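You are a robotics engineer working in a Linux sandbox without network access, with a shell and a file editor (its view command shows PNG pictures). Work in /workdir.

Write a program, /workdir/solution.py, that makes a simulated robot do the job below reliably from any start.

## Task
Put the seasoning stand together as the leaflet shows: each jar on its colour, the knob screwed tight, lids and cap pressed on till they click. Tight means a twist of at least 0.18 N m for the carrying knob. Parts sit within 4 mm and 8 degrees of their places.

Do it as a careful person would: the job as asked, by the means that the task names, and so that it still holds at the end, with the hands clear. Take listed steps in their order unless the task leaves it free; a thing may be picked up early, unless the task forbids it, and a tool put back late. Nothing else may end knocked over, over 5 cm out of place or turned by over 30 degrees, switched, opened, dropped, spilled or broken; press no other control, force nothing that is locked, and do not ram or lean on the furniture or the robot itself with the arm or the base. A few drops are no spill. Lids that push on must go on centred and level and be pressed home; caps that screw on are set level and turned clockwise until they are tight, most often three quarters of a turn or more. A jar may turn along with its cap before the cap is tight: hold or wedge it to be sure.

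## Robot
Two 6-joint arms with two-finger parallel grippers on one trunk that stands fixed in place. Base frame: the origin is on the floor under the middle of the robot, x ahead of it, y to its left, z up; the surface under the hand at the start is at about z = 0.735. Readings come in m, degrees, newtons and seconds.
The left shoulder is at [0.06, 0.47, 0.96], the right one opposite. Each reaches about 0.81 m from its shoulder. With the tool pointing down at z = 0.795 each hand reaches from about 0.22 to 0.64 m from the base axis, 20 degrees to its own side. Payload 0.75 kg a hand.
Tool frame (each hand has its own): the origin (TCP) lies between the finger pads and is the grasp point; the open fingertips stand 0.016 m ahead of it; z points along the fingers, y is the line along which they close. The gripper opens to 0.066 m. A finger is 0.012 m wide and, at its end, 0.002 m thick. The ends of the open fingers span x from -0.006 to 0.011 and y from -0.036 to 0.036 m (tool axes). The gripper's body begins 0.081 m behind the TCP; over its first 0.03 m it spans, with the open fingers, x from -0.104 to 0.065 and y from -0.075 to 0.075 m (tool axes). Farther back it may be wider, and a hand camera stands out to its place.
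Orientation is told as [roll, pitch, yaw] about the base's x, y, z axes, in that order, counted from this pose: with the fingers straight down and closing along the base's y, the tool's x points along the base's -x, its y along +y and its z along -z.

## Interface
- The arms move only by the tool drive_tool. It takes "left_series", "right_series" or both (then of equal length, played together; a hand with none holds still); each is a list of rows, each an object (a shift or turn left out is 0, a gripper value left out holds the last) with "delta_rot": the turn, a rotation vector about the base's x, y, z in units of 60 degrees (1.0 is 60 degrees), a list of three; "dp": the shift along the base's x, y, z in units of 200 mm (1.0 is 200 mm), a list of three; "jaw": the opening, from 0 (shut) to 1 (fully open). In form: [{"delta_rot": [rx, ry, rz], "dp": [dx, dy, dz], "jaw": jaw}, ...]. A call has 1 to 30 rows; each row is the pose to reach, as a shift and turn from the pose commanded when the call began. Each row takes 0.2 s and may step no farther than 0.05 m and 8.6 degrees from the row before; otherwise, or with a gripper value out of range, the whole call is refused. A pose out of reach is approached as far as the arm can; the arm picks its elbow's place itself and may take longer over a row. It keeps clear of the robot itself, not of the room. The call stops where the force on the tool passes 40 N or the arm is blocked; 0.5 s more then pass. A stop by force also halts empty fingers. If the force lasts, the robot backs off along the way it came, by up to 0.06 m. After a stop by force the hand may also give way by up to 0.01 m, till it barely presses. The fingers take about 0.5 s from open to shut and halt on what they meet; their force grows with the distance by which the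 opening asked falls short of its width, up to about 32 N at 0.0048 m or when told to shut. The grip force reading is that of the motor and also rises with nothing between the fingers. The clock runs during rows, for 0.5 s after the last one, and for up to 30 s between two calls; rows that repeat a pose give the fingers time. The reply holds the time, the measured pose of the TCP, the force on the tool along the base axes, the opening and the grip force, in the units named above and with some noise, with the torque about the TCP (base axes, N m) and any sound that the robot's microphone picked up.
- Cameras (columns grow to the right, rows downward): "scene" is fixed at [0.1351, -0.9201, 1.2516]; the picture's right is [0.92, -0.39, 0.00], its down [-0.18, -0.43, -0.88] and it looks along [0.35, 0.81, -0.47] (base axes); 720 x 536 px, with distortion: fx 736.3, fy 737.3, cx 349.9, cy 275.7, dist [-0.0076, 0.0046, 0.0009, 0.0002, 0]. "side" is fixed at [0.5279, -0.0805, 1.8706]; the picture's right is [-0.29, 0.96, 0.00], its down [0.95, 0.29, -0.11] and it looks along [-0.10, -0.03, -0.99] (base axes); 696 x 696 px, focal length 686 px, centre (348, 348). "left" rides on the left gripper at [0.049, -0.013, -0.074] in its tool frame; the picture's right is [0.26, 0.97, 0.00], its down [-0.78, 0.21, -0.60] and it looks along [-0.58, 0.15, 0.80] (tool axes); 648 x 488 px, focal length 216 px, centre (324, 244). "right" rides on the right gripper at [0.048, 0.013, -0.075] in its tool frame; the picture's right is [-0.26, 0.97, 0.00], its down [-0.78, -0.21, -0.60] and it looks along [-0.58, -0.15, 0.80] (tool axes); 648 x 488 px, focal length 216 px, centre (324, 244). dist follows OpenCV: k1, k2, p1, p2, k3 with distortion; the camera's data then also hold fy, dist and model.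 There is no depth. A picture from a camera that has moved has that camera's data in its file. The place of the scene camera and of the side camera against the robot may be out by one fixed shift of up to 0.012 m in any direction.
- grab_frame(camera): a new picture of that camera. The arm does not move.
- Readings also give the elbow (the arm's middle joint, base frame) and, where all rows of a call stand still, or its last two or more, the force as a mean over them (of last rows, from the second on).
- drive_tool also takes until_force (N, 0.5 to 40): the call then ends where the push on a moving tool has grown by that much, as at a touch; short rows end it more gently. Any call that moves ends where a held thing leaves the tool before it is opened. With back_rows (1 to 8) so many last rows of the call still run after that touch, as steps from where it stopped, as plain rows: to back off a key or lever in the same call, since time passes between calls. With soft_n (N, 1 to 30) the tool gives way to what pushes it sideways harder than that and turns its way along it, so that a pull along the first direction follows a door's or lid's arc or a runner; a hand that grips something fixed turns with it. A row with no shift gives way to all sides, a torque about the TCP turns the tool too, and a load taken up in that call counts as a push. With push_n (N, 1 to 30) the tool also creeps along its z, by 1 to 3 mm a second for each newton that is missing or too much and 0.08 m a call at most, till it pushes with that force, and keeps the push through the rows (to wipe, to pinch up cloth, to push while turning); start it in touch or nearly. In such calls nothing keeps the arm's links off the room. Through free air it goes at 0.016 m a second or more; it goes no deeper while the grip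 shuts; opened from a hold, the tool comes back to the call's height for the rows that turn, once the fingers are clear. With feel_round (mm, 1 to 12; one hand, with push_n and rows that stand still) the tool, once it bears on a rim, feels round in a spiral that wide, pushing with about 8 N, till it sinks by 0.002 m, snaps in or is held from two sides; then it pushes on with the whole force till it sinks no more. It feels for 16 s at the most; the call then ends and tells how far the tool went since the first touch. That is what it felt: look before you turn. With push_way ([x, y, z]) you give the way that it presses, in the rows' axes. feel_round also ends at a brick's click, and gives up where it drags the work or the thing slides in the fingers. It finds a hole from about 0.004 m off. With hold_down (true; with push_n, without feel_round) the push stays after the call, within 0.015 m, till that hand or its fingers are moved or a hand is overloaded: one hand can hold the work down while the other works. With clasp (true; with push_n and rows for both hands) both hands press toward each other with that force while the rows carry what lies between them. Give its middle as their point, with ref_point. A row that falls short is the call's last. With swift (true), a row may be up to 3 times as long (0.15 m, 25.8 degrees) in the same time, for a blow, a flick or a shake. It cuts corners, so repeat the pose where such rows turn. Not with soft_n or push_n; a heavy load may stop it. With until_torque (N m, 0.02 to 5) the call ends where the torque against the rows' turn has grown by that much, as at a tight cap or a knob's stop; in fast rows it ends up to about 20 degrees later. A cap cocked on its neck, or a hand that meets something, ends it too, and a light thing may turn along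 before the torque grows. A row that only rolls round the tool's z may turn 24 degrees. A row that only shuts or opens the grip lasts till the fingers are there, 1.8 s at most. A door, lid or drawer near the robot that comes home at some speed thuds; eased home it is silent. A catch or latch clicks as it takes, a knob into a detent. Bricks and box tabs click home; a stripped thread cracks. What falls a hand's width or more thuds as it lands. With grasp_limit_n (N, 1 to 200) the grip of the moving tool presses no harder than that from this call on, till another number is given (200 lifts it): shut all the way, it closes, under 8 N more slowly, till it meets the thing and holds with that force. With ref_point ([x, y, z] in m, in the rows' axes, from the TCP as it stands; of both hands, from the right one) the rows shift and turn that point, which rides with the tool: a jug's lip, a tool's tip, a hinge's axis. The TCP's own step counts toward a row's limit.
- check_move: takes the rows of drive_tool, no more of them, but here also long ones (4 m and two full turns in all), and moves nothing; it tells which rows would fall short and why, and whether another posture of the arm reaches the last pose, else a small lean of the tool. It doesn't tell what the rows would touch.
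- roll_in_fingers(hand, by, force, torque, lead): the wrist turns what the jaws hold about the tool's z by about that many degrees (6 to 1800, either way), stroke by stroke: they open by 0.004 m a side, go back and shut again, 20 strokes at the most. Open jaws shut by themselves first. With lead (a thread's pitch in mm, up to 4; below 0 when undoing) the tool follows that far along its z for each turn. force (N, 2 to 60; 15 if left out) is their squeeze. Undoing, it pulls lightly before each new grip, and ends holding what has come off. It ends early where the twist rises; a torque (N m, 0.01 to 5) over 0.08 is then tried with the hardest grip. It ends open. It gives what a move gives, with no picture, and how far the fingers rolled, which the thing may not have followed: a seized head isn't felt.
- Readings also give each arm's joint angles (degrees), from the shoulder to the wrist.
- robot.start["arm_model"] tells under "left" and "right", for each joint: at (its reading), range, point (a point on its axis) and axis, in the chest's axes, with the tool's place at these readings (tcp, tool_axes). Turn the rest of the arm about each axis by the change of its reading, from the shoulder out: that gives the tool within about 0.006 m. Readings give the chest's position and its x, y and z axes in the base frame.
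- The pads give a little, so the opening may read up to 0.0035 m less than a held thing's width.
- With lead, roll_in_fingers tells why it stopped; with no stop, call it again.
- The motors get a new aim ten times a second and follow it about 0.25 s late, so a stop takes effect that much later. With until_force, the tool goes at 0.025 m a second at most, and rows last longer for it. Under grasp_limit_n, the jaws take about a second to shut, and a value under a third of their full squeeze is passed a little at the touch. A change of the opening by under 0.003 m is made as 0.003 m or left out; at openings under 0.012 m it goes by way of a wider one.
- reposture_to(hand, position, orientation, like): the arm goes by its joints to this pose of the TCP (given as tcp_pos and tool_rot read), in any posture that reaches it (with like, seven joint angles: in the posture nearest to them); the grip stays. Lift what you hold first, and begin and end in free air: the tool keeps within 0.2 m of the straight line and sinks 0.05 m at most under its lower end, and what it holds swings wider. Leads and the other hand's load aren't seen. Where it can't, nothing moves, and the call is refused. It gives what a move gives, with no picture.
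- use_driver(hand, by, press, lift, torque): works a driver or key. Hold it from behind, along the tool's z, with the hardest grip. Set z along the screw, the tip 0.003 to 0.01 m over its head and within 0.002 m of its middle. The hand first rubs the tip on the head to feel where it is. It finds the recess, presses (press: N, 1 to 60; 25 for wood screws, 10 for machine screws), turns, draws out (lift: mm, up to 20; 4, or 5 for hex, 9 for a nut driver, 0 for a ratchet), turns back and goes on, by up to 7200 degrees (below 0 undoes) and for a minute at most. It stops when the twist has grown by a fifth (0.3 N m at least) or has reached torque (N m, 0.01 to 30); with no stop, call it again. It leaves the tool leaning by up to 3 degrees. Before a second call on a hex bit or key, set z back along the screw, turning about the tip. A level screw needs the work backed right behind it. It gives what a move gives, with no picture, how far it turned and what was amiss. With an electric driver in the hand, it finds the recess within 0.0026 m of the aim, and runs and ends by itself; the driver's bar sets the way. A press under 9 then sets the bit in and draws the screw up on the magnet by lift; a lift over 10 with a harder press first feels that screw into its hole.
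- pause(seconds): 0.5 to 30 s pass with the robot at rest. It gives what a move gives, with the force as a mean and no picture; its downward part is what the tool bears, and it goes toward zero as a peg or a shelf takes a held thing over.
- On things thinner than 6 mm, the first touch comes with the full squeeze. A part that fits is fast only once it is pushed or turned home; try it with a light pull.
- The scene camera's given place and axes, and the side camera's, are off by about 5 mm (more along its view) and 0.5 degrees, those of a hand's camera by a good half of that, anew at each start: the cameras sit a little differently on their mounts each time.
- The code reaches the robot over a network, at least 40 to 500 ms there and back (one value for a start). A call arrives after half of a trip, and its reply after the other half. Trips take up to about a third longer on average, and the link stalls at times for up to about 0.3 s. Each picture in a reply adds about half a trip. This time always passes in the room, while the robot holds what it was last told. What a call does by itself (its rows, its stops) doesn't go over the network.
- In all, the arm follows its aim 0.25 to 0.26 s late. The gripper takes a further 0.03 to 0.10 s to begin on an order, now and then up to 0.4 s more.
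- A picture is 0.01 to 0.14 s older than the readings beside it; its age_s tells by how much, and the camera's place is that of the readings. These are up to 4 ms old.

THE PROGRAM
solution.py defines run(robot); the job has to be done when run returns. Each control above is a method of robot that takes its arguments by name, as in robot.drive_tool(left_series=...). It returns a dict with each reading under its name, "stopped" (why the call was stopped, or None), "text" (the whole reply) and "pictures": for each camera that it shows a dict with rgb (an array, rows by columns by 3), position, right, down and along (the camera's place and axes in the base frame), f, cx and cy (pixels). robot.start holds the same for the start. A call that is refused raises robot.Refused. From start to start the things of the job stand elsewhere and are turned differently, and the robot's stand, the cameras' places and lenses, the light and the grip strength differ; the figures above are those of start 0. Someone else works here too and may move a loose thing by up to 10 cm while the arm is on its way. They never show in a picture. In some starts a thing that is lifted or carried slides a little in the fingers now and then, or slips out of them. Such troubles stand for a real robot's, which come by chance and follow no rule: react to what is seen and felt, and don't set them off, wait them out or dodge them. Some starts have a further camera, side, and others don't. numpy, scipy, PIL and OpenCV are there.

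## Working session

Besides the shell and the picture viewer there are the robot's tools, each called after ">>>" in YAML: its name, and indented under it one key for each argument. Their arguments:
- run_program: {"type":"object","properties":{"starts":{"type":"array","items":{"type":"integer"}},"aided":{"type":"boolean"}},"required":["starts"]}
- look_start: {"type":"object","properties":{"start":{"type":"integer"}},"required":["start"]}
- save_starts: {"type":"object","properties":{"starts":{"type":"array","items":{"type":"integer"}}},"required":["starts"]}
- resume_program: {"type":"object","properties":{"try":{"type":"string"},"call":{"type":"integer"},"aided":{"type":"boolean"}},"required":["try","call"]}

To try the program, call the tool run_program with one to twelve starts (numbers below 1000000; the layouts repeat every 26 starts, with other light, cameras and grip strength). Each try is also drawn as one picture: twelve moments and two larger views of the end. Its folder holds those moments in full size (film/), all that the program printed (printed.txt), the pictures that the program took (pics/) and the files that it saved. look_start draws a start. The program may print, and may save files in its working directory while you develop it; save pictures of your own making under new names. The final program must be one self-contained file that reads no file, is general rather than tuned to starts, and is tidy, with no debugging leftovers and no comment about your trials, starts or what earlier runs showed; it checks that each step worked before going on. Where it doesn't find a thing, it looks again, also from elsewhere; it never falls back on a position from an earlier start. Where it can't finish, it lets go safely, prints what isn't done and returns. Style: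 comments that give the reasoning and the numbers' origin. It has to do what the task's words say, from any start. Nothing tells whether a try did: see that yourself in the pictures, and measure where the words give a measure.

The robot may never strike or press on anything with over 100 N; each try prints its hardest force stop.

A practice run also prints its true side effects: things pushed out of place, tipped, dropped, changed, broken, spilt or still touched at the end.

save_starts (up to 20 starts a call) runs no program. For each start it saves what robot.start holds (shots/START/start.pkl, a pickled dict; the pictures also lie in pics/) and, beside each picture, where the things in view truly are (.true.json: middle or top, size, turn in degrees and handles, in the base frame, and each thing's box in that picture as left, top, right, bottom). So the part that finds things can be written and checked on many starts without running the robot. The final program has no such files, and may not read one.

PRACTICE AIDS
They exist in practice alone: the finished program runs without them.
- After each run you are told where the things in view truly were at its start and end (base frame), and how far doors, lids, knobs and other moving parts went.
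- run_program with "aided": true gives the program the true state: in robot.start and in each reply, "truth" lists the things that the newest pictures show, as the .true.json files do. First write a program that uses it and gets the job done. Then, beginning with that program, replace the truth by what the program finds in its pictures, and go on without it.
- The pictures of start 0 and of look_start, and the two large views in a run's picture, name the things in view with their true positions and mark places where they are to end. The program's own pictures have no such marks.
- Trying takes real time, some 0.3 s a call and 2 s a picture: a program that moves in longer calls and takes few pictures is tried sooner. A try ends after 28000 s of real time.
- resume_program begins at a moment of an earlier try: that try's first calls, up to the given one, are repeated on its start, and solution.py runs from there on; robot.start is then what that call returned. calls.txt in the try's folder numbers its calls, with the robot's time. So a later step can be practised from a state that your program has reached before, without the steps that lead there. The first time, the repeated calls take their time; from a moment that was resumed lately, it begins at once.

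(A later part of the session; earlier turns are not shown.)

```bash
cd /workdir && ls && wc -l src/*.py && cat mk.sh && cat zdev.py zlog.py
```

```text
E.pkl
V.pkl
V2.pkl
VS0.pkl
__pycache__
an1.py
an10.py
an11.py
an12.py
an13.py
an14.py
an2.py
an3.py
an4.py
an5.py
an6.py
an7.py
an8.py
an9.py
ba.py
ba2.py
ba3.py
ba4.py
body2.pkl
cal1.py
crop.py
dev.py
e1.py
e2.py
e3.py
e4.py
e5.py
ed.py
ev.sh
exp.py
f1.py
f2.py
f3.py
f4.py
f5.py
fl.py
kin.py
lg.sh
lib0.py
m1.py
m2.py
mk.sh
mont.py
o1.txt
o2.txt
pic.py
pics
plot.py
q1.py
q10.py
q11.py
q12.py
q13.py
q14.py
q15.py
q16.py
q17.py
q18.py
q19.py
q2.py
q20.py
q3.py
q4.py
q5.py
q6.py
q7.py
q8.py
q9.py
raw.py
rp.py
runs
shots
solution.py
src
src_bak1
src_bak2
src_bak3
src_bak4
start0
t1.py
t2.py
t3.py
t4.py
t5.py
t6.py
t7.py
t8.py
t9.py
v
x1.py
x2.py
x3.py
x4.py
x5.py
x6.py
x7.py
x8.py
xlib.py
zdev.py
zlog.py
   240 src/a_geom.py
   115 src/b_parts.py
   196 src/c_see.py
   243 src/d_arm.py
   221 src/e_world.py
   134 src/f_plan.py
   231 src/g_grip.py
   245 src/h_hand.py
    90 src/i_screw.py
   280 src/j_find.py
   194 src/k_job.py
  2189 total
#!/bin/bash
cd /workdir; cat src/[a-y]_*.py zdev.py "$@" > solution.py; python -m py_compile solution.py && wc -l solution.py


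# ================= development harness =================
import pickle,time,os,traceback
np.set_printoptions(linewidth=200,suppress=True,precision=1)
SC=np.r_[[MM]*3,[DEG]*3]
class Rec:
    def __init__(s,robot): s.r=robot; s.start=robot.start; s.Refused=robot.Refused; s.n=0; s.log=[]; s.truth=robot.start.get('truth'); s.t0=time.time()
    def __getattr__(s,k):
        if k.startswith('__'): raise AttributeError(k)
        def call(**kw):
            out=getattr(s.r,k)(**kw); s.n+=1
            if out.get('truth'): s.truth=out['truth']
            s.log.append((s.n,k,kw,{a:b for a,b in out.items() if a not in('pictures','text')}))
            if s.n>1700: raise KeyboardInterrupt
            if out.get('stopped'): log('   STOP',out['stopped'][:110])
            for l in out.get('text','').split('\n'):
                if k!='grab_frame' and not any(l.startswith(p) for p in ('t:','left_','right_','chest','left joints','right joints','stopped','stops so far')) and l.strip(): log('   >',l[:200])
            return out
        return call
def overlay(W,view,things,k=1.5):
    im=cv2.resize(view.rgb[...,::-1],None,fx=k,fy=k,interpolation=cv2.INTER_CUBIC)
    for t,col in zip(things,[(255,255,0),(255,0,255),(0,255,255),(0,0,255),(0,255,0)]*9):
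        P,T=visible_edges(view,t.seen(),W.covers(view,t),spacing=5)
        for u in (view.project(P)+0.5)*k-0.5: cv2.circle(im,(int(u[0]*16),int(u[1]*16)),13,col,-1,cv2.LINE_AA,4)
    return im
def snap(W,view,tag=''):
    im=overlay(W,view,list(view.fits)); cv2.putText(im,'%d %s '%(W.robot.n,tag)+' '.join('%s %.2f'%(t.name,f.share) for t,f in view.fits.items()),(5,22),0,0.7,(255,255,255),2)
    cv2.imwrite('s%04d.jpg'%W.robot.n,im[:560],[1,88])
class _P(pickle.Pickler):
    def persistent_id(s,o):
        if isinstance(o,Rec): return 'robot'
        if isinstance(o,Kind): return next(k for k,v in KINDS.items() if v is o)
        if isinstance(o,type) and o.__name__ in ('World','Arm','Drive','Thing','Mouth','Spot'): return 'class '+o.__name__
class _U(pickle.Unpickler):
    def persistent_load(s,p): return s.robot if p=='robot' else globals()[p[6:]] if p.startswith('class ') else KINDS[p]
def save(W,name,extra=None):
    with open(name+'.state','wb') as f: _P(f).dump((W.robot.n,W,extra))
KINDS=dict(bench=BENCH,base=BASE,plate=PLATE,spacer=SPACER,knob=KNOB,sugar=JAR,chilli=JAR,pickle=JAR,peanut=JAR,lid=LID,pot=POT,cap=CAP,spoon=SPOON)
def restore(robot,path):
    u=_U(open(path,'rb')); u.robot=robot; n,W,extra=u.load()
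    if robot: robot.n=n
    return W,extra
def named(W,n): return next(t for t in W.things if t.name==n)
def tell(W,n):
    for t in W.robot.truth:
        if n in t['name']: print('    truth',t['name'],np.array(t['centre'])/MM,'tilt',t['tilt'],'yaw',t['yaw'])
_look=World.look
def _look2(W,a,*th):
    v=_look(W,a,*th); snap(W,v); return v
World.look=_look2
def inhand(t):
    p=t.place; return 'foot %s axis %s'%(p[:3,3]/MM,np.arcsin(p[:3,2])/DEG)
def rel(W,t):
    p=inverse(W.base.pose if t is not W.base else W.bench.pose)@t.pose; return '%s foot %s tilt %s'%(t.name,p[:3,3]/MM,np.arcsin(p[:2,2])/DEG)+(' yaw %.1f'%(np.arctan2(p[1,0],p[0,0])/DEG) if t.kind in (PLATE,SPOON,BASE) else '')
def desc(t,m):
    if m.arm is None: return 'NONE'
    T=t.pose@m.tool; q=m.arm.joints_for(T); gp=apply(m.grip.pose,GRIP_POINT)
    return '%s(z%.1f): %s at%s pitch %d q%s op %d cost %.1f to %s z%.1f'%(t.name,t.pose[2,2],m.arm.side,(gp/MM).round(),round(np.arcsin(-m.grip.pose[2,0])/DEG),(q/DEG).round(),m.opening/MM,m.cost,(m.to.pose[:3,3]/MM).round(),m.to.pose[2,2])
_F=[None]
def log(*a):
    if _F[0] is None: _F[0]=open('log.txt','w')
    print(_R[0].n,*a,file=_F[0],flush=True)
_R=[None]; STAT=[]
def wrap_fn(owner,name,before=None,after=None):
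    f=owner[name] if isinstance(owner,dict) else getattr(owner,name)
    def g(*a,**k):
        if before: before(*a,**k)
        r=f(*a,**k)
        if after: after(r,*a,**k)
        return r
    if isinstance(owner,dict): owner[name]=g
    else: setattr(owner,name,g)
G=globals()
def truth_of(W,t):
    T=[x for x in (W.robot.truth or []) if t.name.split()[0] in x['name'] and ('lid' in x['name'])==(t.kind is LID)]
    if not T: return ''
    x=min(T,key=lambda x:np.linalg.norm(x['centre']-t.middle)); return ' TRUE d%s tilt %s yaw %s'%(((x['centre']-t.middle)/MM).round(),x['tilt'],x['yaw'])
wrap_fn(G,'take',lambda W,t,m:log('TAKE',desc(t,m)),lambda r,W,t,m:log('  held',inhand(t),m.arm.width))
wrap_fn(G,'locate',None,lambda r,W,t,*a:log('LOCATE',t.name,r,*([(t.middle/MM).round(),'axis',t.pose[:3,2].round(2).tolist(),truth_of(W,t)] if r else [])))
wrap_fn(Search,'best',None,lambda r,S,*a:log('  best',S.thing.name,'%.2f'%r[0]))
wrap_fn(G,'shut_in',None,lambda r,W,s:log('EARLY',*[t.name for t in r]))
def _rec(W,tr,g):
    log('RECOVER',tr,[t.name for t in tr.lost]); STAT.append(1)
    if len(STAT)>5: raise KeyboardInterrupt
wrap_fn(G,'recover',_rec)
wrap_fn(Carry,'__init__',None,None)
wrap_fn(Carry,'approach',lambda c:log('  carry cost %.1f q'%c.cost,(c.arm.joints_for(c.tool(c.spot.pose[:3,3]))/DEG).round(),'op',round(c.opening/MM)))
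def _off(c,m): return (c.thing.pose[:3,3]-m.place)/MM
_M=[None]
wrap_fn(Carry,'enter',lambda c,m:_M.__setitem__(0,m),lambda r,c,m:log('  in',m.on.name,_off(c,m),inhand(c.thing)))
wrap_fn(Carry,'hover',None,lambda r,c,m,a:log('    hover',_off(c,m),'tilt',np.arcsin(c.thing.pose[:2,2])/DEG))
wrap_fn(Carry,'move',None,lambda r,c,*a,**k:log('      sunk',_off(c,_M[0]),'F',c.arm.force.round()))
wrap_fn(Carry,'circle',None,lambda r,c,p,k:log('      circled',k/MM,_off(c,_M[0]),'F',c.arm.force.round()))
wrap_fn(G,'find_stand',None,lambda r,W:log('LOCATE stand',rel(W,W.base)))
_C=[None]
wrap_fn(Carry,'set_down',lambda c:_C.__setitem__(0,c))
wrap_fn(Carry,'press',None,lambda r,c:log('  press',r,_off(c,_M[0]),'F',c.arm.force.round()))
wrap_fn(Carry,'let_go',None,lambda r,c:log('  DONE',rel(c.world,c.thing),'|',rel(c.world,c.world.base),truth_of(c.world,c.thing)))
wrap_fn(Wrench,'stroke',None,lambda r,w:log('   stroke',r,'went %d'%((w.high-w.angle())/DEG),rel(w.world,w.knob),'|',rel(w.world,w.world.plate)[-8:],'|',rel(w.world,w.world.base)))
wrap_fn(World,'look',None,lambda v,W,a,*th:log('        look',' '.join('%s %d/%d'%(t.name,f.share*100,f.count) for t,f in v.fits.items())))
_DONE=[]
wrap_fn(G,'bring',lambda W,p,g,*a:(save(W,'b%04d'%W.robot.n,[t and t.name for t in _DONE]),log('BRING',p[0].name)),None)
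RESUME=None
def run(robot):
    R=_R[0]=Rec(robot); W=None
    try:
        if RESUME:
            W,names=restore(R,RESUME); _DONE.extend(n and named(W,n) for n in names)
            for a in W.arms: a.read(robot.start)
        else:
            W=World(R); survey(W)
        assemble(W,leaflet(W),_DONE)
        for a in W.arms: rest(W,a)
    except BaseException: log(traceback.format_exc()); print(traceback.format_exc()[-400:])
    pickle.dump(R.log,open('log.pkl','wb')); print('done',sum(map(bool,_DONE)),'calls',R.n,'real',round(time.time()-R.t0),'cpu',round(time.process_time()))
```

```bash
cd /workdir && cat src/a_geom.py src/b_parts.py src/c_see.py
```

```text
import itertools
from collections import namedtuple
from contextlib import contextmanager
from functools import cached_property, lru_cache

import cv2
import numpy as np
from scipy import ndimage
from scipy.spatial import ConvexHull
from scipy.spatial.transform import Rotation

MM = 0.001
DEG = np.pi / 180
UP = np.array([0.0, 0.0, 1.0])


# ---------------------------------------------------------------- poses (4 x 4 matrices)

def frame(rot=np.eye(3), pos=(0, 0, 0)):
    """A pose, or a stack of poses."""
    pose = np.zeros(np.broadcast_shapes(np.shape(rot)[:-2], np.shape(pos)[:-1]) + (4, 4))
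    pose[..., :3, :3], pose[..., :3, 3], pose[..., 3, 3] = rot, pos, 1
    return pose


def shift(x=0.0, y=0.0, z=0.0):
    return frame(pos=[x, y, z])


def inverse(pose):
    back = np.swapaxes(pose[..., :3, :3], -1, -2)
    return frame(back, -(back @ pose[..., :3, 3:])[..., 0])


def apply(pose, points):
    moved = np.asarray(points) @ np.swapaxes(pose[..., :3, :3], -1, -2)
    return moved + (pose[..., None, :3, 3] if np.ndim(points) > 1 else pose[..., :3, 3])


def unit(v):
    return v / (np.linalg.norm(v, axis=-1, keepdims=True) + 1e-12)


def turn(vector):
    return cv2.Rodrigues(np.asarray(vector, float))[0]


def turn_of(rot):
    return Rotation.from_matrix(rot).as_rotvec()


def spin(angles, i, j):
    rots = np.zeros(np.shape(angles) + (3, 3)) + np.eye(3)
    rots[..., i, i] = rots[..., j, j] = np.cos(angles)
    rots[..., j, i] = np.sin(angles)
    rots[..., i, j] = -np.sin(angles)
    return rots


def rot_y(angles):
    return spin(angles, 2, 0)


def rot_z(angles):
    return spin(angles, 0, 1)


def wrap(a):
    return (a + np.pi) % (2 * np.pi) - np.pi


def angle_between(a, b):
    return np.arctan2(np.linalg.norm(np.cross(a, b)), np.dot(a, b))


def swing(a, b):
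    """The shortest rotation that takes direction a to direction b."""
    return turn(unit(np.cross(a, b) + [1e-9, 0, 0]) * angle_between(a, b))


def nudge(step, pivot):
    """The motion that turns by step[3:] about a pivot and shifts it by step[:3]."""
    rot = turn(step[3:])
    return frame(rot, pivot + step[:3] - rot @ pivot)


def difference(goal, pose):
    """Shift of the origin and rotation vector that take pose to goal."""
    return np.r_[goal[:3, 3] - pose[:3, 3], turn_of(goal[:3, :3] @ pose[:3, :3].T)]


def spread(shifts, turns, axes=np.eye(3)):
    """A 6 x 6 covariance from standard deviations along and about the given axes."""
    root = np.kron(np.eye(2), axes) * np.r_[np.ones(3) * shifts, np.ones(3) * turns]
    return root @ root.T


def carry(old, new):
    """The matrix that takes a small motion told about one pivot to the same motion about another."""
    matrix = np.eye(6)
    matrix[:3, 3:] = np.cross(np.eye(3), new - old).T
    return matrix


# ---------------------------------------------------------------- shapes
# Each shape can tell its edges (for the cameras), which lines of sight it blocks, and how far
# points are from it (for keeping clear). Edges are rows of point and step to the next point.

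EDGE_STEP = 1.0 * MM


def circle(x, y, z, radius):
    count = max(16, int(2 * np.pi * radius / EDGE_STEP))
    a = np.arange(count) * 2 * np.pi / count
    step = 2 * np.pi * radius / count
    return np.c_[x + radius * np.cos(a), y + radius * np.sin(a), z + 0 * a,
                 -step * np.sin(a), step * np.cos(a), 0 * a]


def line(a, b):
    a, b = np.asarray(a, float), np.asarray(b, float)
    count = max(2, int(np.linalg.norm(b - a) / EDGE_STEP))
    return np.c_[a + np.outer(np.arange(count) + 0.5, b - a) / count, np.tile((b - a) / count, (count, 1))]


def z_span(points, ray, low, high):
    """The stretch of each ray (0 at the point, 1 at the eye) that lies between two heights."""
    rise = np.where(np.abs(ray[:, 2]) < 1e-9, 1e-9, ray[:, 2])
    a, b = (low - points[:, 2]) / rise, (high - points[:, 2]) / rise
    return np.maximum(np.minimum(a, b), 0), np.minimum(np.maximum(a, b), 1)


class Lathe:
    """A turned solid, from its profile of (radius, height) in mm, and the rings that show on it."""

    def __init__(self, profile, rings, centre=(0, 0)):
        self.profile = np.array(profile, float) * MM
        self.rings = np.vstack([np.zeros((0, 6))] + [circle(0, 0, z * MM, r * MM) for r, z in rings])
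        self.centre = np.r_[centre, 0] * MM
        self.bands = [(a, b) for a, b in zip(self.profile, self.profile[1:]) if b[1] > a[1]]

    def edges(self, eye):
        eye = eye - self.centre
        found, away, bearing = [self.rings], np.hypot(eye[0], eye[1]), np.arctan2(eye[1], eye[0])
        for (r0, z0), (r1, z1) in self.bands:
            cosine = (r0 + (r1 - r0) * (eye[2] - z0) / (z1 - z0)) / max(away, 1e-6)
            if abs(cosine) < 1:
                for a in bearing + np.arccos(cosine) * np.array([-1, 1]):
                    c, s = np.cos(a), np.sin(a)
                    found.append(line([r0 * c, r0 * s, z0], [r1 * c, r1 * s, z1]))
        return np.vstack(found) + np.r_[self.centre, 0, 0, 0]

    def blocks(self, points, eye, skin):
        points, ray = points - self.centre, eye - points
        hit = np.zeros(len(points), bool)
        for (r0, z0), (r1, z1) in self.bands:
            t0, t1 = z_span(points, ray, z0 + 0.1 * MM, z1 - 0.1 * MM)
            slope = (r1 - r0) / (z1 - z0)
            radius, growth = r0 + skin + slope * (points[:, 2] - z0), slope * ray[:, 2]
            a = ray[:, 0] ** 2 + ray[:, 1] ** 2 - growth ** 2
            b = points[:, 0] * ray[:, 0] + points[:, 1] * ray[:, 1] - radius * growth
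            c = points[:, 0] ** 2 + points[:, 1] ** 2 - radius ** 2
            for t in (t0, t1, np.clip(-b / np.where(a > 1e-12, a, 1e-12), t0, t1)):
                hit |= (t0 < t1) & (a * t * t + 2 * b * t + c < 0)
        return hit

    def distance(self, points):
        points = points - self.centre
        r, z = np.hypot(points[..., 0], points[..., 1]), points[..., 2]
        best = np.inf
        for (r0, z0), (r1, z1) in self.bands:
            side = r - np.interp(z, [z0, z1], [r0, r1])
            end = np.maximum(z0 - z, z - z1)
            best = np.minimum(best, np.where((side > 0) & (end > 0), np.hypot(side, end), np.maximum(side, end)))
        return best

    def skin(self):
        """Points on the surface."""
        heights = [(r, z) for (r0, z0), (r1, z1) in self.bands
                   for r, z in np.linspace([r0, z0], [r1, z1], 2 + int((z1 - z0) / (12 * MM)))]
        a = np.arange(12) * np.pi / 6
        return np.vstack([np.c_[r * np.cos(a), r * np.sin(a), z + 0 * a] for r, z in heights]) + self.centre


class Slab:
    """A board (lowest and highest corner, mm) with round holes (x, y, radius, height of the floor)."""

    def __init__(self, low, high, holes=(), discs=(), foot=True):
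        self.low, self.high = np.array(low, float) * MM, np.array(high, float) * MM
        self.holes = np.array(holes, float).reshape(-1, 4) * MM
        (x0, y0, z0), (x1, y1, z1) = self.low, self.high
        corners = [(x0, y0), (x1, y0), (x1, y1), (x0, y1), (x0, y0)]
        found = [line([*a, z], [*b, z]) for a, b in zip(corners, corners[1:]) for z in (z1, z0)[:1 + foot]]
        found += [circle(x, y, z, r) for x, y, r, floor in self.holes for z in (z1, floor)]
        found += [circle(*np.array([x, y, z, r]) * MM) for x, y, r, z in discs]
        self.lines = np.vstack(found)

    def edges(self, eye):
        return self.lines

    def blocks(self, points, eye, skin):
        ray = eye - points
        ray = np.where(np.abs(ray) < 1e-9, 1e-9, ray)
        grow = np.array([skin, skin, -0.1 * MM])
        a, b = (self.low - grow - points) / ray, (self.high + grow - points) / ray
        t0, t1 = np.maximum(np.minimum(a, b).max(1), 0), np.minimum(np.maximum(a, b).min(1), 1)
        hit = t0 < t1
        enter, leave = points + t0[:, None] * ray, points + t1[:, None] * ray
        for x, y, r, floor in self.holes:
            hit &= ~((np.hypot(*(enter[:, :2] - [x, y]).T) < r - skin) & (enter[:, 2] > floor - 0.5 * MM)
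                     & (np.hypot(*(leave[:, :2] - [x, y]).T) < r - skin))
        return hit

    def distance(self, points):
        beyond = np.maximum(self.low - points, points - self.high)
        best = np.linalg.norm(np.maximum(beyond, 0), axis=-1) + np.minimum(beyond.max(-1), 0)
        for x, y, r, floor in self.holes:
            inside = r - np.hypot(points[..., 0] - x, points[..., 1] - y)
            best = np.maximum(best, np.minimum(inside, points[..., 2] - floor) if floor > self.low[2] else inside)
        return best

    def skin(self):
        return np.vstack([self.lines[::12, :3], self.low, self.high])


class Hull:
    """A convex piece of the gripper, from its corners in mm."""

    def __init__(self, corners):
        self.corners = np.array(corners, float) * MM
        self.faces = np.unique(ConvexHull(self.corners).equations.round(7), axis=0)

    def blocks(self, points, eye, skin):
        outside = points @ self.faces[:, :3].T + self.faces[:, 3] - skin
        rate = (eye - points) @ self.faces[:, :3].T
        t = -outside / np.where(np.abs(rate) < 1e-12, 1e-12, rate)
        return np.where(rate < 0, t, 0).max(1).clip(0) < np.where(rate >= 0, t, 1).min(1).clip(None, 1)

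    def distance(self, points):
        return (points @ self.faces[:, :3].T + self.faces[:, 3]).max(-1)


# ---------------------------------------------------------------- the kit and the gripper
# Sizes are in mm, measured on the parts. A turned part has its origin in the middle of its foot.
# The bench (the mat and what is fixed round it) has its origin on the mat, where the base is laid out.

MAT_TOP, TABLE_TOP = 0.745, 0.735
CORNERS = [(-1, -1), (-1, 1), (1, -1), (1, 1)]
WELLS = {name: (35 * sx, 56 * sy) for name, (sx, sy) in zip(("sugar", "chilli", "pickle", "peanut"), CORNERS)}
SPOON_HOLES = [(35 * sx, 108 * sy) for sx, sy in CORNERS]
POT_HOLE = (-46, 0)
COLLARS = [(-37, 254.7 + 60 * k) for k in (-1, 0, 1, 2)]
RAILS = (112.9, 284.7, 16)
BASE_TOP, FLOOR, PLATE_FOOT, PLATE_TOP, STUD_TOP = 19.5, 10, 49.5, 54.5, 67.2


class Wire:
    """Edges of a body, or with nothing behind them."""

    def __init__(self, rows, body=None):
        self.rows, self.body = np.vstack(rows), body

    def edges(self, eye):
        return self.rows

    def blocks(self, points, eye, skin):
        return self.body.blocks(points, eye, skin) if self.body else np.zeros(len(points), bool)


def drum(radius, low, high, bore=0):
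    return Lathe([(radius, low), (radius, high)], [(r, z) for r in (radius, bore) if r for z in (low, high)])


class Kind:
    """What a camera sees of a part, what it is to keep clear of, and its height."""

    def __init__(self, seen, solid=None, height=0):
        self.seen, self.solid, self.height = seen, solid or seen, height * MM
        self.skin = np.vstack([shape.skin() for shape in self.solid])
        self.boxes = [(shape.skin().min(0), shape.skin().max(0)) for shape in self.solid]
        self.middle = (self.skin.min(0) + self.skin.max(0)) / 2
        self.reach = np.linalg.norm(self.skin - self.middle, axis=1).max()


FIXED = [Slab([-86.9, -416.3, -10], [195, 418.7, 0], foot=False)] + [
    Lathe([(12, 0), (12, 15.5)], [(12, 0), (12, 15.5)], at) for at in COLLARS]
RIM = Slab([195, -416, -10], [203, 418, 14.5])  # behind the mat; only its near edge stands out from the table
# Also to be kept clear of: the leaning leaflet (in two steps) and the wall at the table's left end.
BENCH = Kind(FIXED + [Wire([line([0.195, -0.4, 0.0145], [0.195, 0.4, 0.0145])], RIM)],
             FIXED + [RIM, Slab([228, -310, -10], [420, 130, 100]), Slab([265, -310, 100], [420, 130, 300]),
                      Slab([-115, 590, -10], [400, 800, 700])])
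BASE = Kind([Slab([-70, -125, 0], [70, 125, BASE_TOP],
                  [(*at, 25.7, FLOOR) for at in WELLS.values()] + [(*at, 6.7, FLOOR) for at in SPOON_HOLES]
                  + [(*POT_HOLE, 13.75, FLOOR)], [(*at, 18.9, FLOOR) for at in WELLS.values()]),
             Lathe([(3, BASE_TOP), (3, STUD_TOP)], [(3, STUD_TOP)])], height=BASE_TOP)
PLATE = Kind([Slab([-70, -125, 0], [70, 125, 5], [(*at, 26.5, 0) for at in WELLS.values()]
                   + [(*at, 7.6, 0) for at in SPOON_HOLES] + [(*POT_HOLE, 14.6, 0), (0, 0, 3.5, 0)])], height=5)
SPACER = Kind([drum(11, 0, 30, 3.5)], height=30)
KNOB = Kind([Lathe([(10.9, 0), (10.9, 18), (7.8, 30), (7.8, 64), (16.8, 69.5), (16.8, 86.2), (14.2, 90)],
                   [(10.9, 0), (10.9, 18), (16.8, 69.5), (16.8, 86.2), (14.2, 90)])], height=90)
# The glass hardly shows, so a jar is measured by its contents.
JAR = Kind([drum(22.5, 4.2, 55)], [drum(25, 0, 70)], height=70)
NECK = Lathe([(25, 55), (25, 58), (23.7, 60), (23.7, 70)], [(23.7, 70)])
LID = Kind([Lathe([(28, 0), (28, 9.6), (7.1, 9.6), (7.1, 23), (1, 25)], [(28, 9.6), (7.1, 9.6), (7.1, 23)])], height=25)
POT = Kind([Lathe([(12.8, 1.5), (12.8, 61), (10.8, 61), (10.8, 67.8)], [(12.8, 1.5), (12.8, 61), (10.8, 61), (10.8, 67.8)])],
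           [Lathe([(12.8, 0), (12.8, 61), (10.8, 61), (10.8, 70)], [])], height=70)
CAP = Kind([Lathe([(15, 0), (15, 17), (13, 19)], [(15, 0), (15, 17), (13, 19)])], height=19)
BOWL = Wire([[[-3 * MM, 12.9 * MM * np.cos(a), (86.5 + 17.2 * np.sin(a)) * MM, 0, -MM * np.sin(a), MM * np.cos(a)]
              for a in np.linspace(-1, np.pi + 1, 80)]])
SPOON = Kind([Lathe([(6, 0), (6, 69)], [(6, 0)]), BOWL],
             [drum(6, 0, 70), Slab([-4.5, -9, 70], [4.5, 9, 104]), Slab([-4.5, -13, 77], [4.5, 13, 97])], height=104)

# A finger's cross-sections in the tool frame: z, lowest and highest x, and how far its inner and
# outer face lie outside half the opening.
FINGER = np.array([[15.4, -1.5, 8.4, 0, 1.8], [-38.6, -21, 19.3, 5.5, 26.1],
                   [-50, -26, 31, 6.6, 30], [-78, -26, 26, 0, 30]])
# Balls (x, y, z, radius) round the rail, the hand camera, the block opposite it, and the wrist.
BODY = np.array([(x, y, -95, 14) for x in (-10, 10) for y in range(-63, 64, 18)]
                + [(x, y, -84, 15) for x in (32, 50) for y in (-14, 14)]
                + [(x, y, -120, 22) for x in (-87, -62, -35) for y in (-8, 8)]
                + [(0, 0, z, 40) for z in (-128, -160, -200)], float)
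GRIP_POINT = np.array([3, 0, 9]) * MM  # in the tool frame: the middle of the flat ends of the fingers


def finger_corners(sections, width, side):
    return [(x, side * (width / 2 / MM + y), z) for z, x0, x1, y0, y1 in sections for x in (x0, x1) for y in (y0, y1)]


def finger_hulls(width):
    return [Hull(finger_corners(FINGER[k:k + n], width, side)) for k, n in ((0, 2), (1, 3)) for side in (-1, 1)]


def finger_edges(width):
    """The sharp edges of both fingers; they show the camera where it sits on the hand."""
    def at(x, z, out=0.0):
        return np.array([x, width / 2 / MM + 0.52 + 0.102 * (10 - z) + out, z]) * MM
    near, far, notch = at(8.4, 15.4), at(-1.5, 15.4), at(2.23, -2.22)
    rows = np.vstack([line(near, far), line(far, at(-26.5, -54)), line(near, at(20, -42)),
                      line(at(8.4, 15.4, 1.74), at(19.3, -38.6, 20.6)), line(notch, at(-17.1, -56.2)),
                      line(notch, at(11.7, -48.8)), line(at(-17.1, -56.2), at(15, -56.2))])
    return Wire([rows, rows * [1, -1, 1, 1, -1, 1]])


def hand_balls(width):
    """Points on the fingers and balls round the rest of the hand (x, y, z, radius in m).

    The farther from the fingertips, the more each is grown: the hand's tilt is less sure than its place.
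    """
    heights = np.array([15.4, 12, 8, 4, 0, -5, -11, -18, -25, -32, -39, -50, -62, -75])
    sections = np.array([np.interp(-heights, -FINGER[:, 0], column) for column in FINGER.T]).T
    middles = [(z, (x0 + x1) / 2, (x0 + x1) / 2, y0, y1) for z, x0, x1, y0, y1 in sections]
    points = np.unique([p for side in (-1, 1) for p in finger_corners([*sections, *middles], width, side)], axis=0)
    balls = np.vstack([np.c_[points, np.zeros(len(points))], BODY])
    balls[:, 3] += 0.022 * (15.4 - balls[:, 2])
    return balls * MM


# ---------------------------------------------------------------- fitting edges

class View:
    """A picture, with the pose of its camera (columns: right, down, along) as far as it is known."""

    def __init__(self, picture):
        rgb = np.ascontiguousarray(picture["rgb"])
        self.f, self.centre = picture["f"], np.array([picture["cx"], picture["cy"]]) - 0.5
        if "dist" in picture:
            lens, plain = (np.array([[self.f, 0, self.centre[0]], [0, fy, self.centre[1]], [0, 0, 1]])
                           for fy in (picture["fy"], self.f))
            rgb = cv2.undistort(rgb, lens, np.array(picture["dist"], float), None, plain)
        axes = np.array([picture["right"], picture["down"], picture["along"]], float).T
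        self.pose = frame(Rotation.from_matrix(axes).as_matrix(), picture["position"])
        self.rgb, self.size = rgb, np.array(rgb.shape[1::-1])
        self.fingers = []

    @property
    @lru_cache(maxsize=1)  # big, and quickly made again
    def smooth(self):
        return cv2.GaussianBlur(self.rgb.astype(np.float32), (0, 0), 0.6)

    @property
    def eye(self):
        return self.pose[:3, 3]

    def covers(self):
        """The fingers in front of a hand's camera."""
        return [(hull, self.pose @ pose) for hull, pose in self.fingers]

    def project(self, points):
        local = (points - self.eye) @ self.pose[:3, :3]
        return self.f * local[..., :2] / np.maximum(local[..., 2:], 1e-4) + self.centre

    def rays(self, pixels):
        flat = (np.asarray(pixels, float) - self.centre) / self.f
        return np.concatenate([flat, np.ones_like(flat[..., :1])], -1) @ self.pose[:3, :3].T

    def on_plane(self, pixels, height):
        rays = self.rays(pixels)
        return self.eye + rays * (height - self.eye[2]) / np.minimum(rays[..., 2:], -1e-6)

    def inside(self, pixels, margin=3):
        return np.all((pixels > margin) & (pixels < self.size - 1 - margin), axis=-1)

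    def pick(self, image, pixels):
        """The image's value at the nearest pixels."""
        x, y = np.moveaxis((pixels + 0.5).clip(0, self.size - 1).astype(int), -1, 0)
        return image[y, x]

    @cached_property
    def edge_map(self):
        """For each pixel and each of 8 directions: how near an edge runs that way (%), less what is usual round there."""
        gx, gy = (cv2.Sobel(self.smooth, cv2.CV_32F, *order, scale=1 / 8) for order in ((1, 0), (0, 1)))
        xx, xy, yy = (gx * gx).sum(2), (gx * gy).sum(2), (gy * gy).sum(2)
        across = np.arctan2(2 * xy, xx - yy) / 2
        strength = 1 - np.exp(-(xx + yy) / (0.07 * (cv2.blur(self.smooth.mean(2), (5, 5)) + 25)) ** 2)
        maps = [cv2.dilate(strength * np.sin(across - k * np.pi / 8) ** 8, np.ones((3, 3))) for k in range(8)]
        return np.dstack([np.int8(np.round(100 * cv2.GaussianBlur(m, (0, 0), 0.8) - 60 * cv2.GaussianBlur(m, (0, 0), 6)))
                          for m in maps])

    @cached_property
    def past_fingers(self):
        """Which pixels show the room and not the camera's own fingers."""
        pixels = np.moveaxis(np.mgrid[2:self.size[1]:4, 2:self.size[0]:4][::-1], 0, -1)
        behind = hidden(self.eye + self.rays(pixels).reshape(-1, 3), self.eye, self.covers(), 1.5 * MM)
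        return cv2.resize(np.uint8(~behind).reshape(pixels.shape[:2]), tuple(self.size), interpolation=cv2.INTER_NEAREST) > 0

    def shows(self, pixels):
        return self.inside(pixels) & self.pick(self.past_fingers, pixels)

    def sample(self, image, pixels):
        pixels = pixels.astype(np.float32)
        return cv2.remap(image, pixels[..., 0], pixels[..., 1], cv2.INTER_LINEAR, borderMode=cv2.BORDER_REPLICATE)


def hidden(points, eye, solids, skin):
    """Which points lie behind one of the solids, a list of (shape, pose), each grown by skin."""
    out = np.zeros(len(points), bool)
    for shape, pose in solids:
        back = inverse(pose)
        out |= shape.blocks(apply(back, points), apply(back, eye), skin)
    return out


def visible_edges(view, solids, covers, spacing=3.0, most=700):
    """Points and unit tangents on the edges of solids that the camera sees past the covers."""
    rows = []
    for shape, pose in solids:
        local = shape.edges(apply(inverse(pose), view.eye))
        rows.append(np.c_[apply(pose, local[:, :3]), local[:, 3:] @ pose[:3, :3].T])
    rows = np.vstack(rows)
    pixels = view.project(rows[:, :3])
    keep = view.inside(pixels)
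    rows, pixels = rows[keep], pixels[keep]
    run = np.cumsum(np.linalg.norm(view.project(rows[:, :3] + rows[:, 3:]) - pixels, axis=1))
    if len(rows):
        rows = rows[np.diff(np.floor(run / max(spacing, run[-1] / (2 * most))), prepend=-1) > 0]
    rows = rows[~hidden(rows[:, :3], view.eye, solids, -0.3 * MM)]
    rows = rows[~hidden(rows[:, :3], view.eye, covers, 1.0 * MM)]
    return rows[:, :3], unit(rows[:, 3:])


class Profiles:
    """How strongly the picture shows an edge at each offset across each expected edge point."""
    STEP = 0.5

    def __init__(self, view, points, tangents, pivot, reach):
        self.pixels = view.project(points)
        along = unit(view.project(points + 1e-4 * tangents) - self.pixels)
        self.normals = along[:, ::-1] * [1, -1]
        local = (points - view.eye) @ view.pose[:3, :3]
        pull = np.c_[self.normals, -(self.normals * local[:, :2]).sum(1) / local[:, 2]] * view.f / local[:, 2:]
        pull = pull @ view.pose[:3, :3].T
        self.rates = np.c_[pull, np.cross(points - pivot, pull)]  # pixels across the edge per unit of motion
        self.offsets = np.arange(-reach - 2, reach + 2.1, self.STEP)
        grid = self.pixels[:, None] + self.offsets[:, None] * self.normals[:, None]
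        colour = sum(view.sample(view.smooth, grid + k * along[:, None]) for k in (-1.2, 0, 1.2)) / 3
        slope = ndimage.gaussian_filter1d(colour, 1.4, axis=1, order=1) / self.STEP
        # Contrast is judged against the local brightness, so that edges count alike in light and shade.
        # Its peak is found without that division, which would pull it to the darker side.
        self.size = np.linalg.norm(slope, axis=2)
        level = ndimage.uniform_filter1d(colour.mean(2), 9, axis=1) + 25
        self.strength = 1 - np.exp(-(self.size / level / 0.055) ** 2)
        middle = self.size[:, 1:-1]
        self.peaks = np.pad((middle >= self.size[:, :-2]) & (middle > self.size[:, 2:]), ((0, 0), (1, 1)))
        bend = np.minimum(self.size[:, :-2] - 2 * middle + self.size[:, 2:], -1e-9)
        fine = np.pad(((self.size[:, :-2] - self.size[:, 2:]) / (2 * bend)).clip(-1, 1), ((0, 0), (1, 1)))
        self.places = self.offsets + fine * self.STEP

    def table(self, blur):
        """Closeness to a strong edge for every offset."""
        ticks = self.peaks * self.strength
        width = int(3 * blur / self.STEP)
        fall = -0.5 * (np.arange(-width, width + 1) * self.STEP / blur) ** 2
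        return np.exp(ndimage.grey_dilation(np.log(ticks + 1e-3), structure=fall[None], mode="constant", cval=-7))

    def search(self, mean, cov, scatter, rng, tries=600):
        """The motion that lays most points on edges: random tries, narrowed round the best ones."""
        weight = np.linalg.inv(cov + 1e-14 * np.eye(6))
        base = np.arange(len(self.rates))[:, None] * len(self.offsets)
        best = np.zeros((1, 6))
        for _ in range(7):
            sigma = np.sqrt(np.median(np.einsum("ij,jk,ik->i", self.rates, scatter, self.rates)))
            table = self.table(np.clip(0.35 * sigma, 0.8, 4)).ravel()
            steps = best[rng.integers(len(best), size=tries)]
            steps = np.vstack([best, steps + rng.multivariate_normal(np.zeros(6), scatter, tries, method="eigh")])
            index = ((self.rates @ steps.T - self.offsets[0]) / self.STEP + 0.5).astype(int)
            score = table[base + index.clip(0, len(self.offsets) - 1)].sum(0)
            score -= 0.004 * len(base) * np.einsum("ij,jk,ik->i", steps - mean, weight, steps - mean)
            best = steps[np.argsort(-score)[:12]]
            scatter = 0.3 * scatter + 0.15 * np.cov(best.T)
            if sigma < 0.8:
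                break
        return best[0]

    def solve(self, step, mean, cov):
        """Robust least squares on the nearest edges; gives the motion, the edges' weight and pull, and matches."""
        weight = np.linalg.inv(cov + 1e-14 * np.eye(6))
        rows = np.arange(len(self.rates))
        for width in (1.6, 1.2, 0.9, 0.7, 0.7, 0.7):
            miss = self.places - (self.rates @ step)[:, None]
            liking = self.peaks * self.strength * np.exp(-0.5 * (miss / (1.4 * width)) ** 2)
            pick = liking.argmax(1)
            match = liking[rows, pick]
            # Neighbouring points share their errors, so each counts as if it were good to 1 px only.
            normal, pull = (self.rates.T * match) @ self.rates, self.rates.T @ (match * self.places[rows, pick])
            step = np.linalg.solve(normal + weight, pull + weight @ mean)
        return step, normal, pull - normal @ mean, match


# A fit: the motion, what the edges alone say of it (as a weight and a weighted value), the share of
# the edge points that found an edge, and their number.
Fit = namedtuple("Fit", "motion weight pull share count")


def fit(view, solids, covers, cov, pivot, rng):
    """The rigid motion (about pivot, with prior cov) that lays the solids' edges on the picture's."""
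    motion, wide = np.eye(4), cov
    for lap in range(5):
        points, tangents = visible_edges(view, [(s, motion @ p) for s, p in solids], covers)
        if len(points) < 8:
            return Fit(np.eye(4), np.zeros((6, 6)), np.zeros(6), 0.0, 0)
        here = apply(motion, pivot)
        mean = np.r_[pivot - here, -turn_of(motion[:3, :3])]
        rates = Profiles(view, points, tangents, here, 0).rates
        sigma = np.sqrt(np.percentile(np.einsum("ij,jk,ik->i", rates, wide, rates), 80))
        profiles = Profiles(view, points, tangents, here, np.clip(3 * sigma, 3, 45).round())
        step = profiles.search(mean, cov, wide, rng) if sigma > 1 else np.zeros(6)
        step, weight, pull, match = profiles.solve(step, mean, cov)
        motion, wide = nudge(step, here) @ motion, wide / 16
        if sigma < 1 and np.abs(rates @ step).mean() < 1:
            break
    return Fit(motion, weight, pull, match.mean(), len(match))
```

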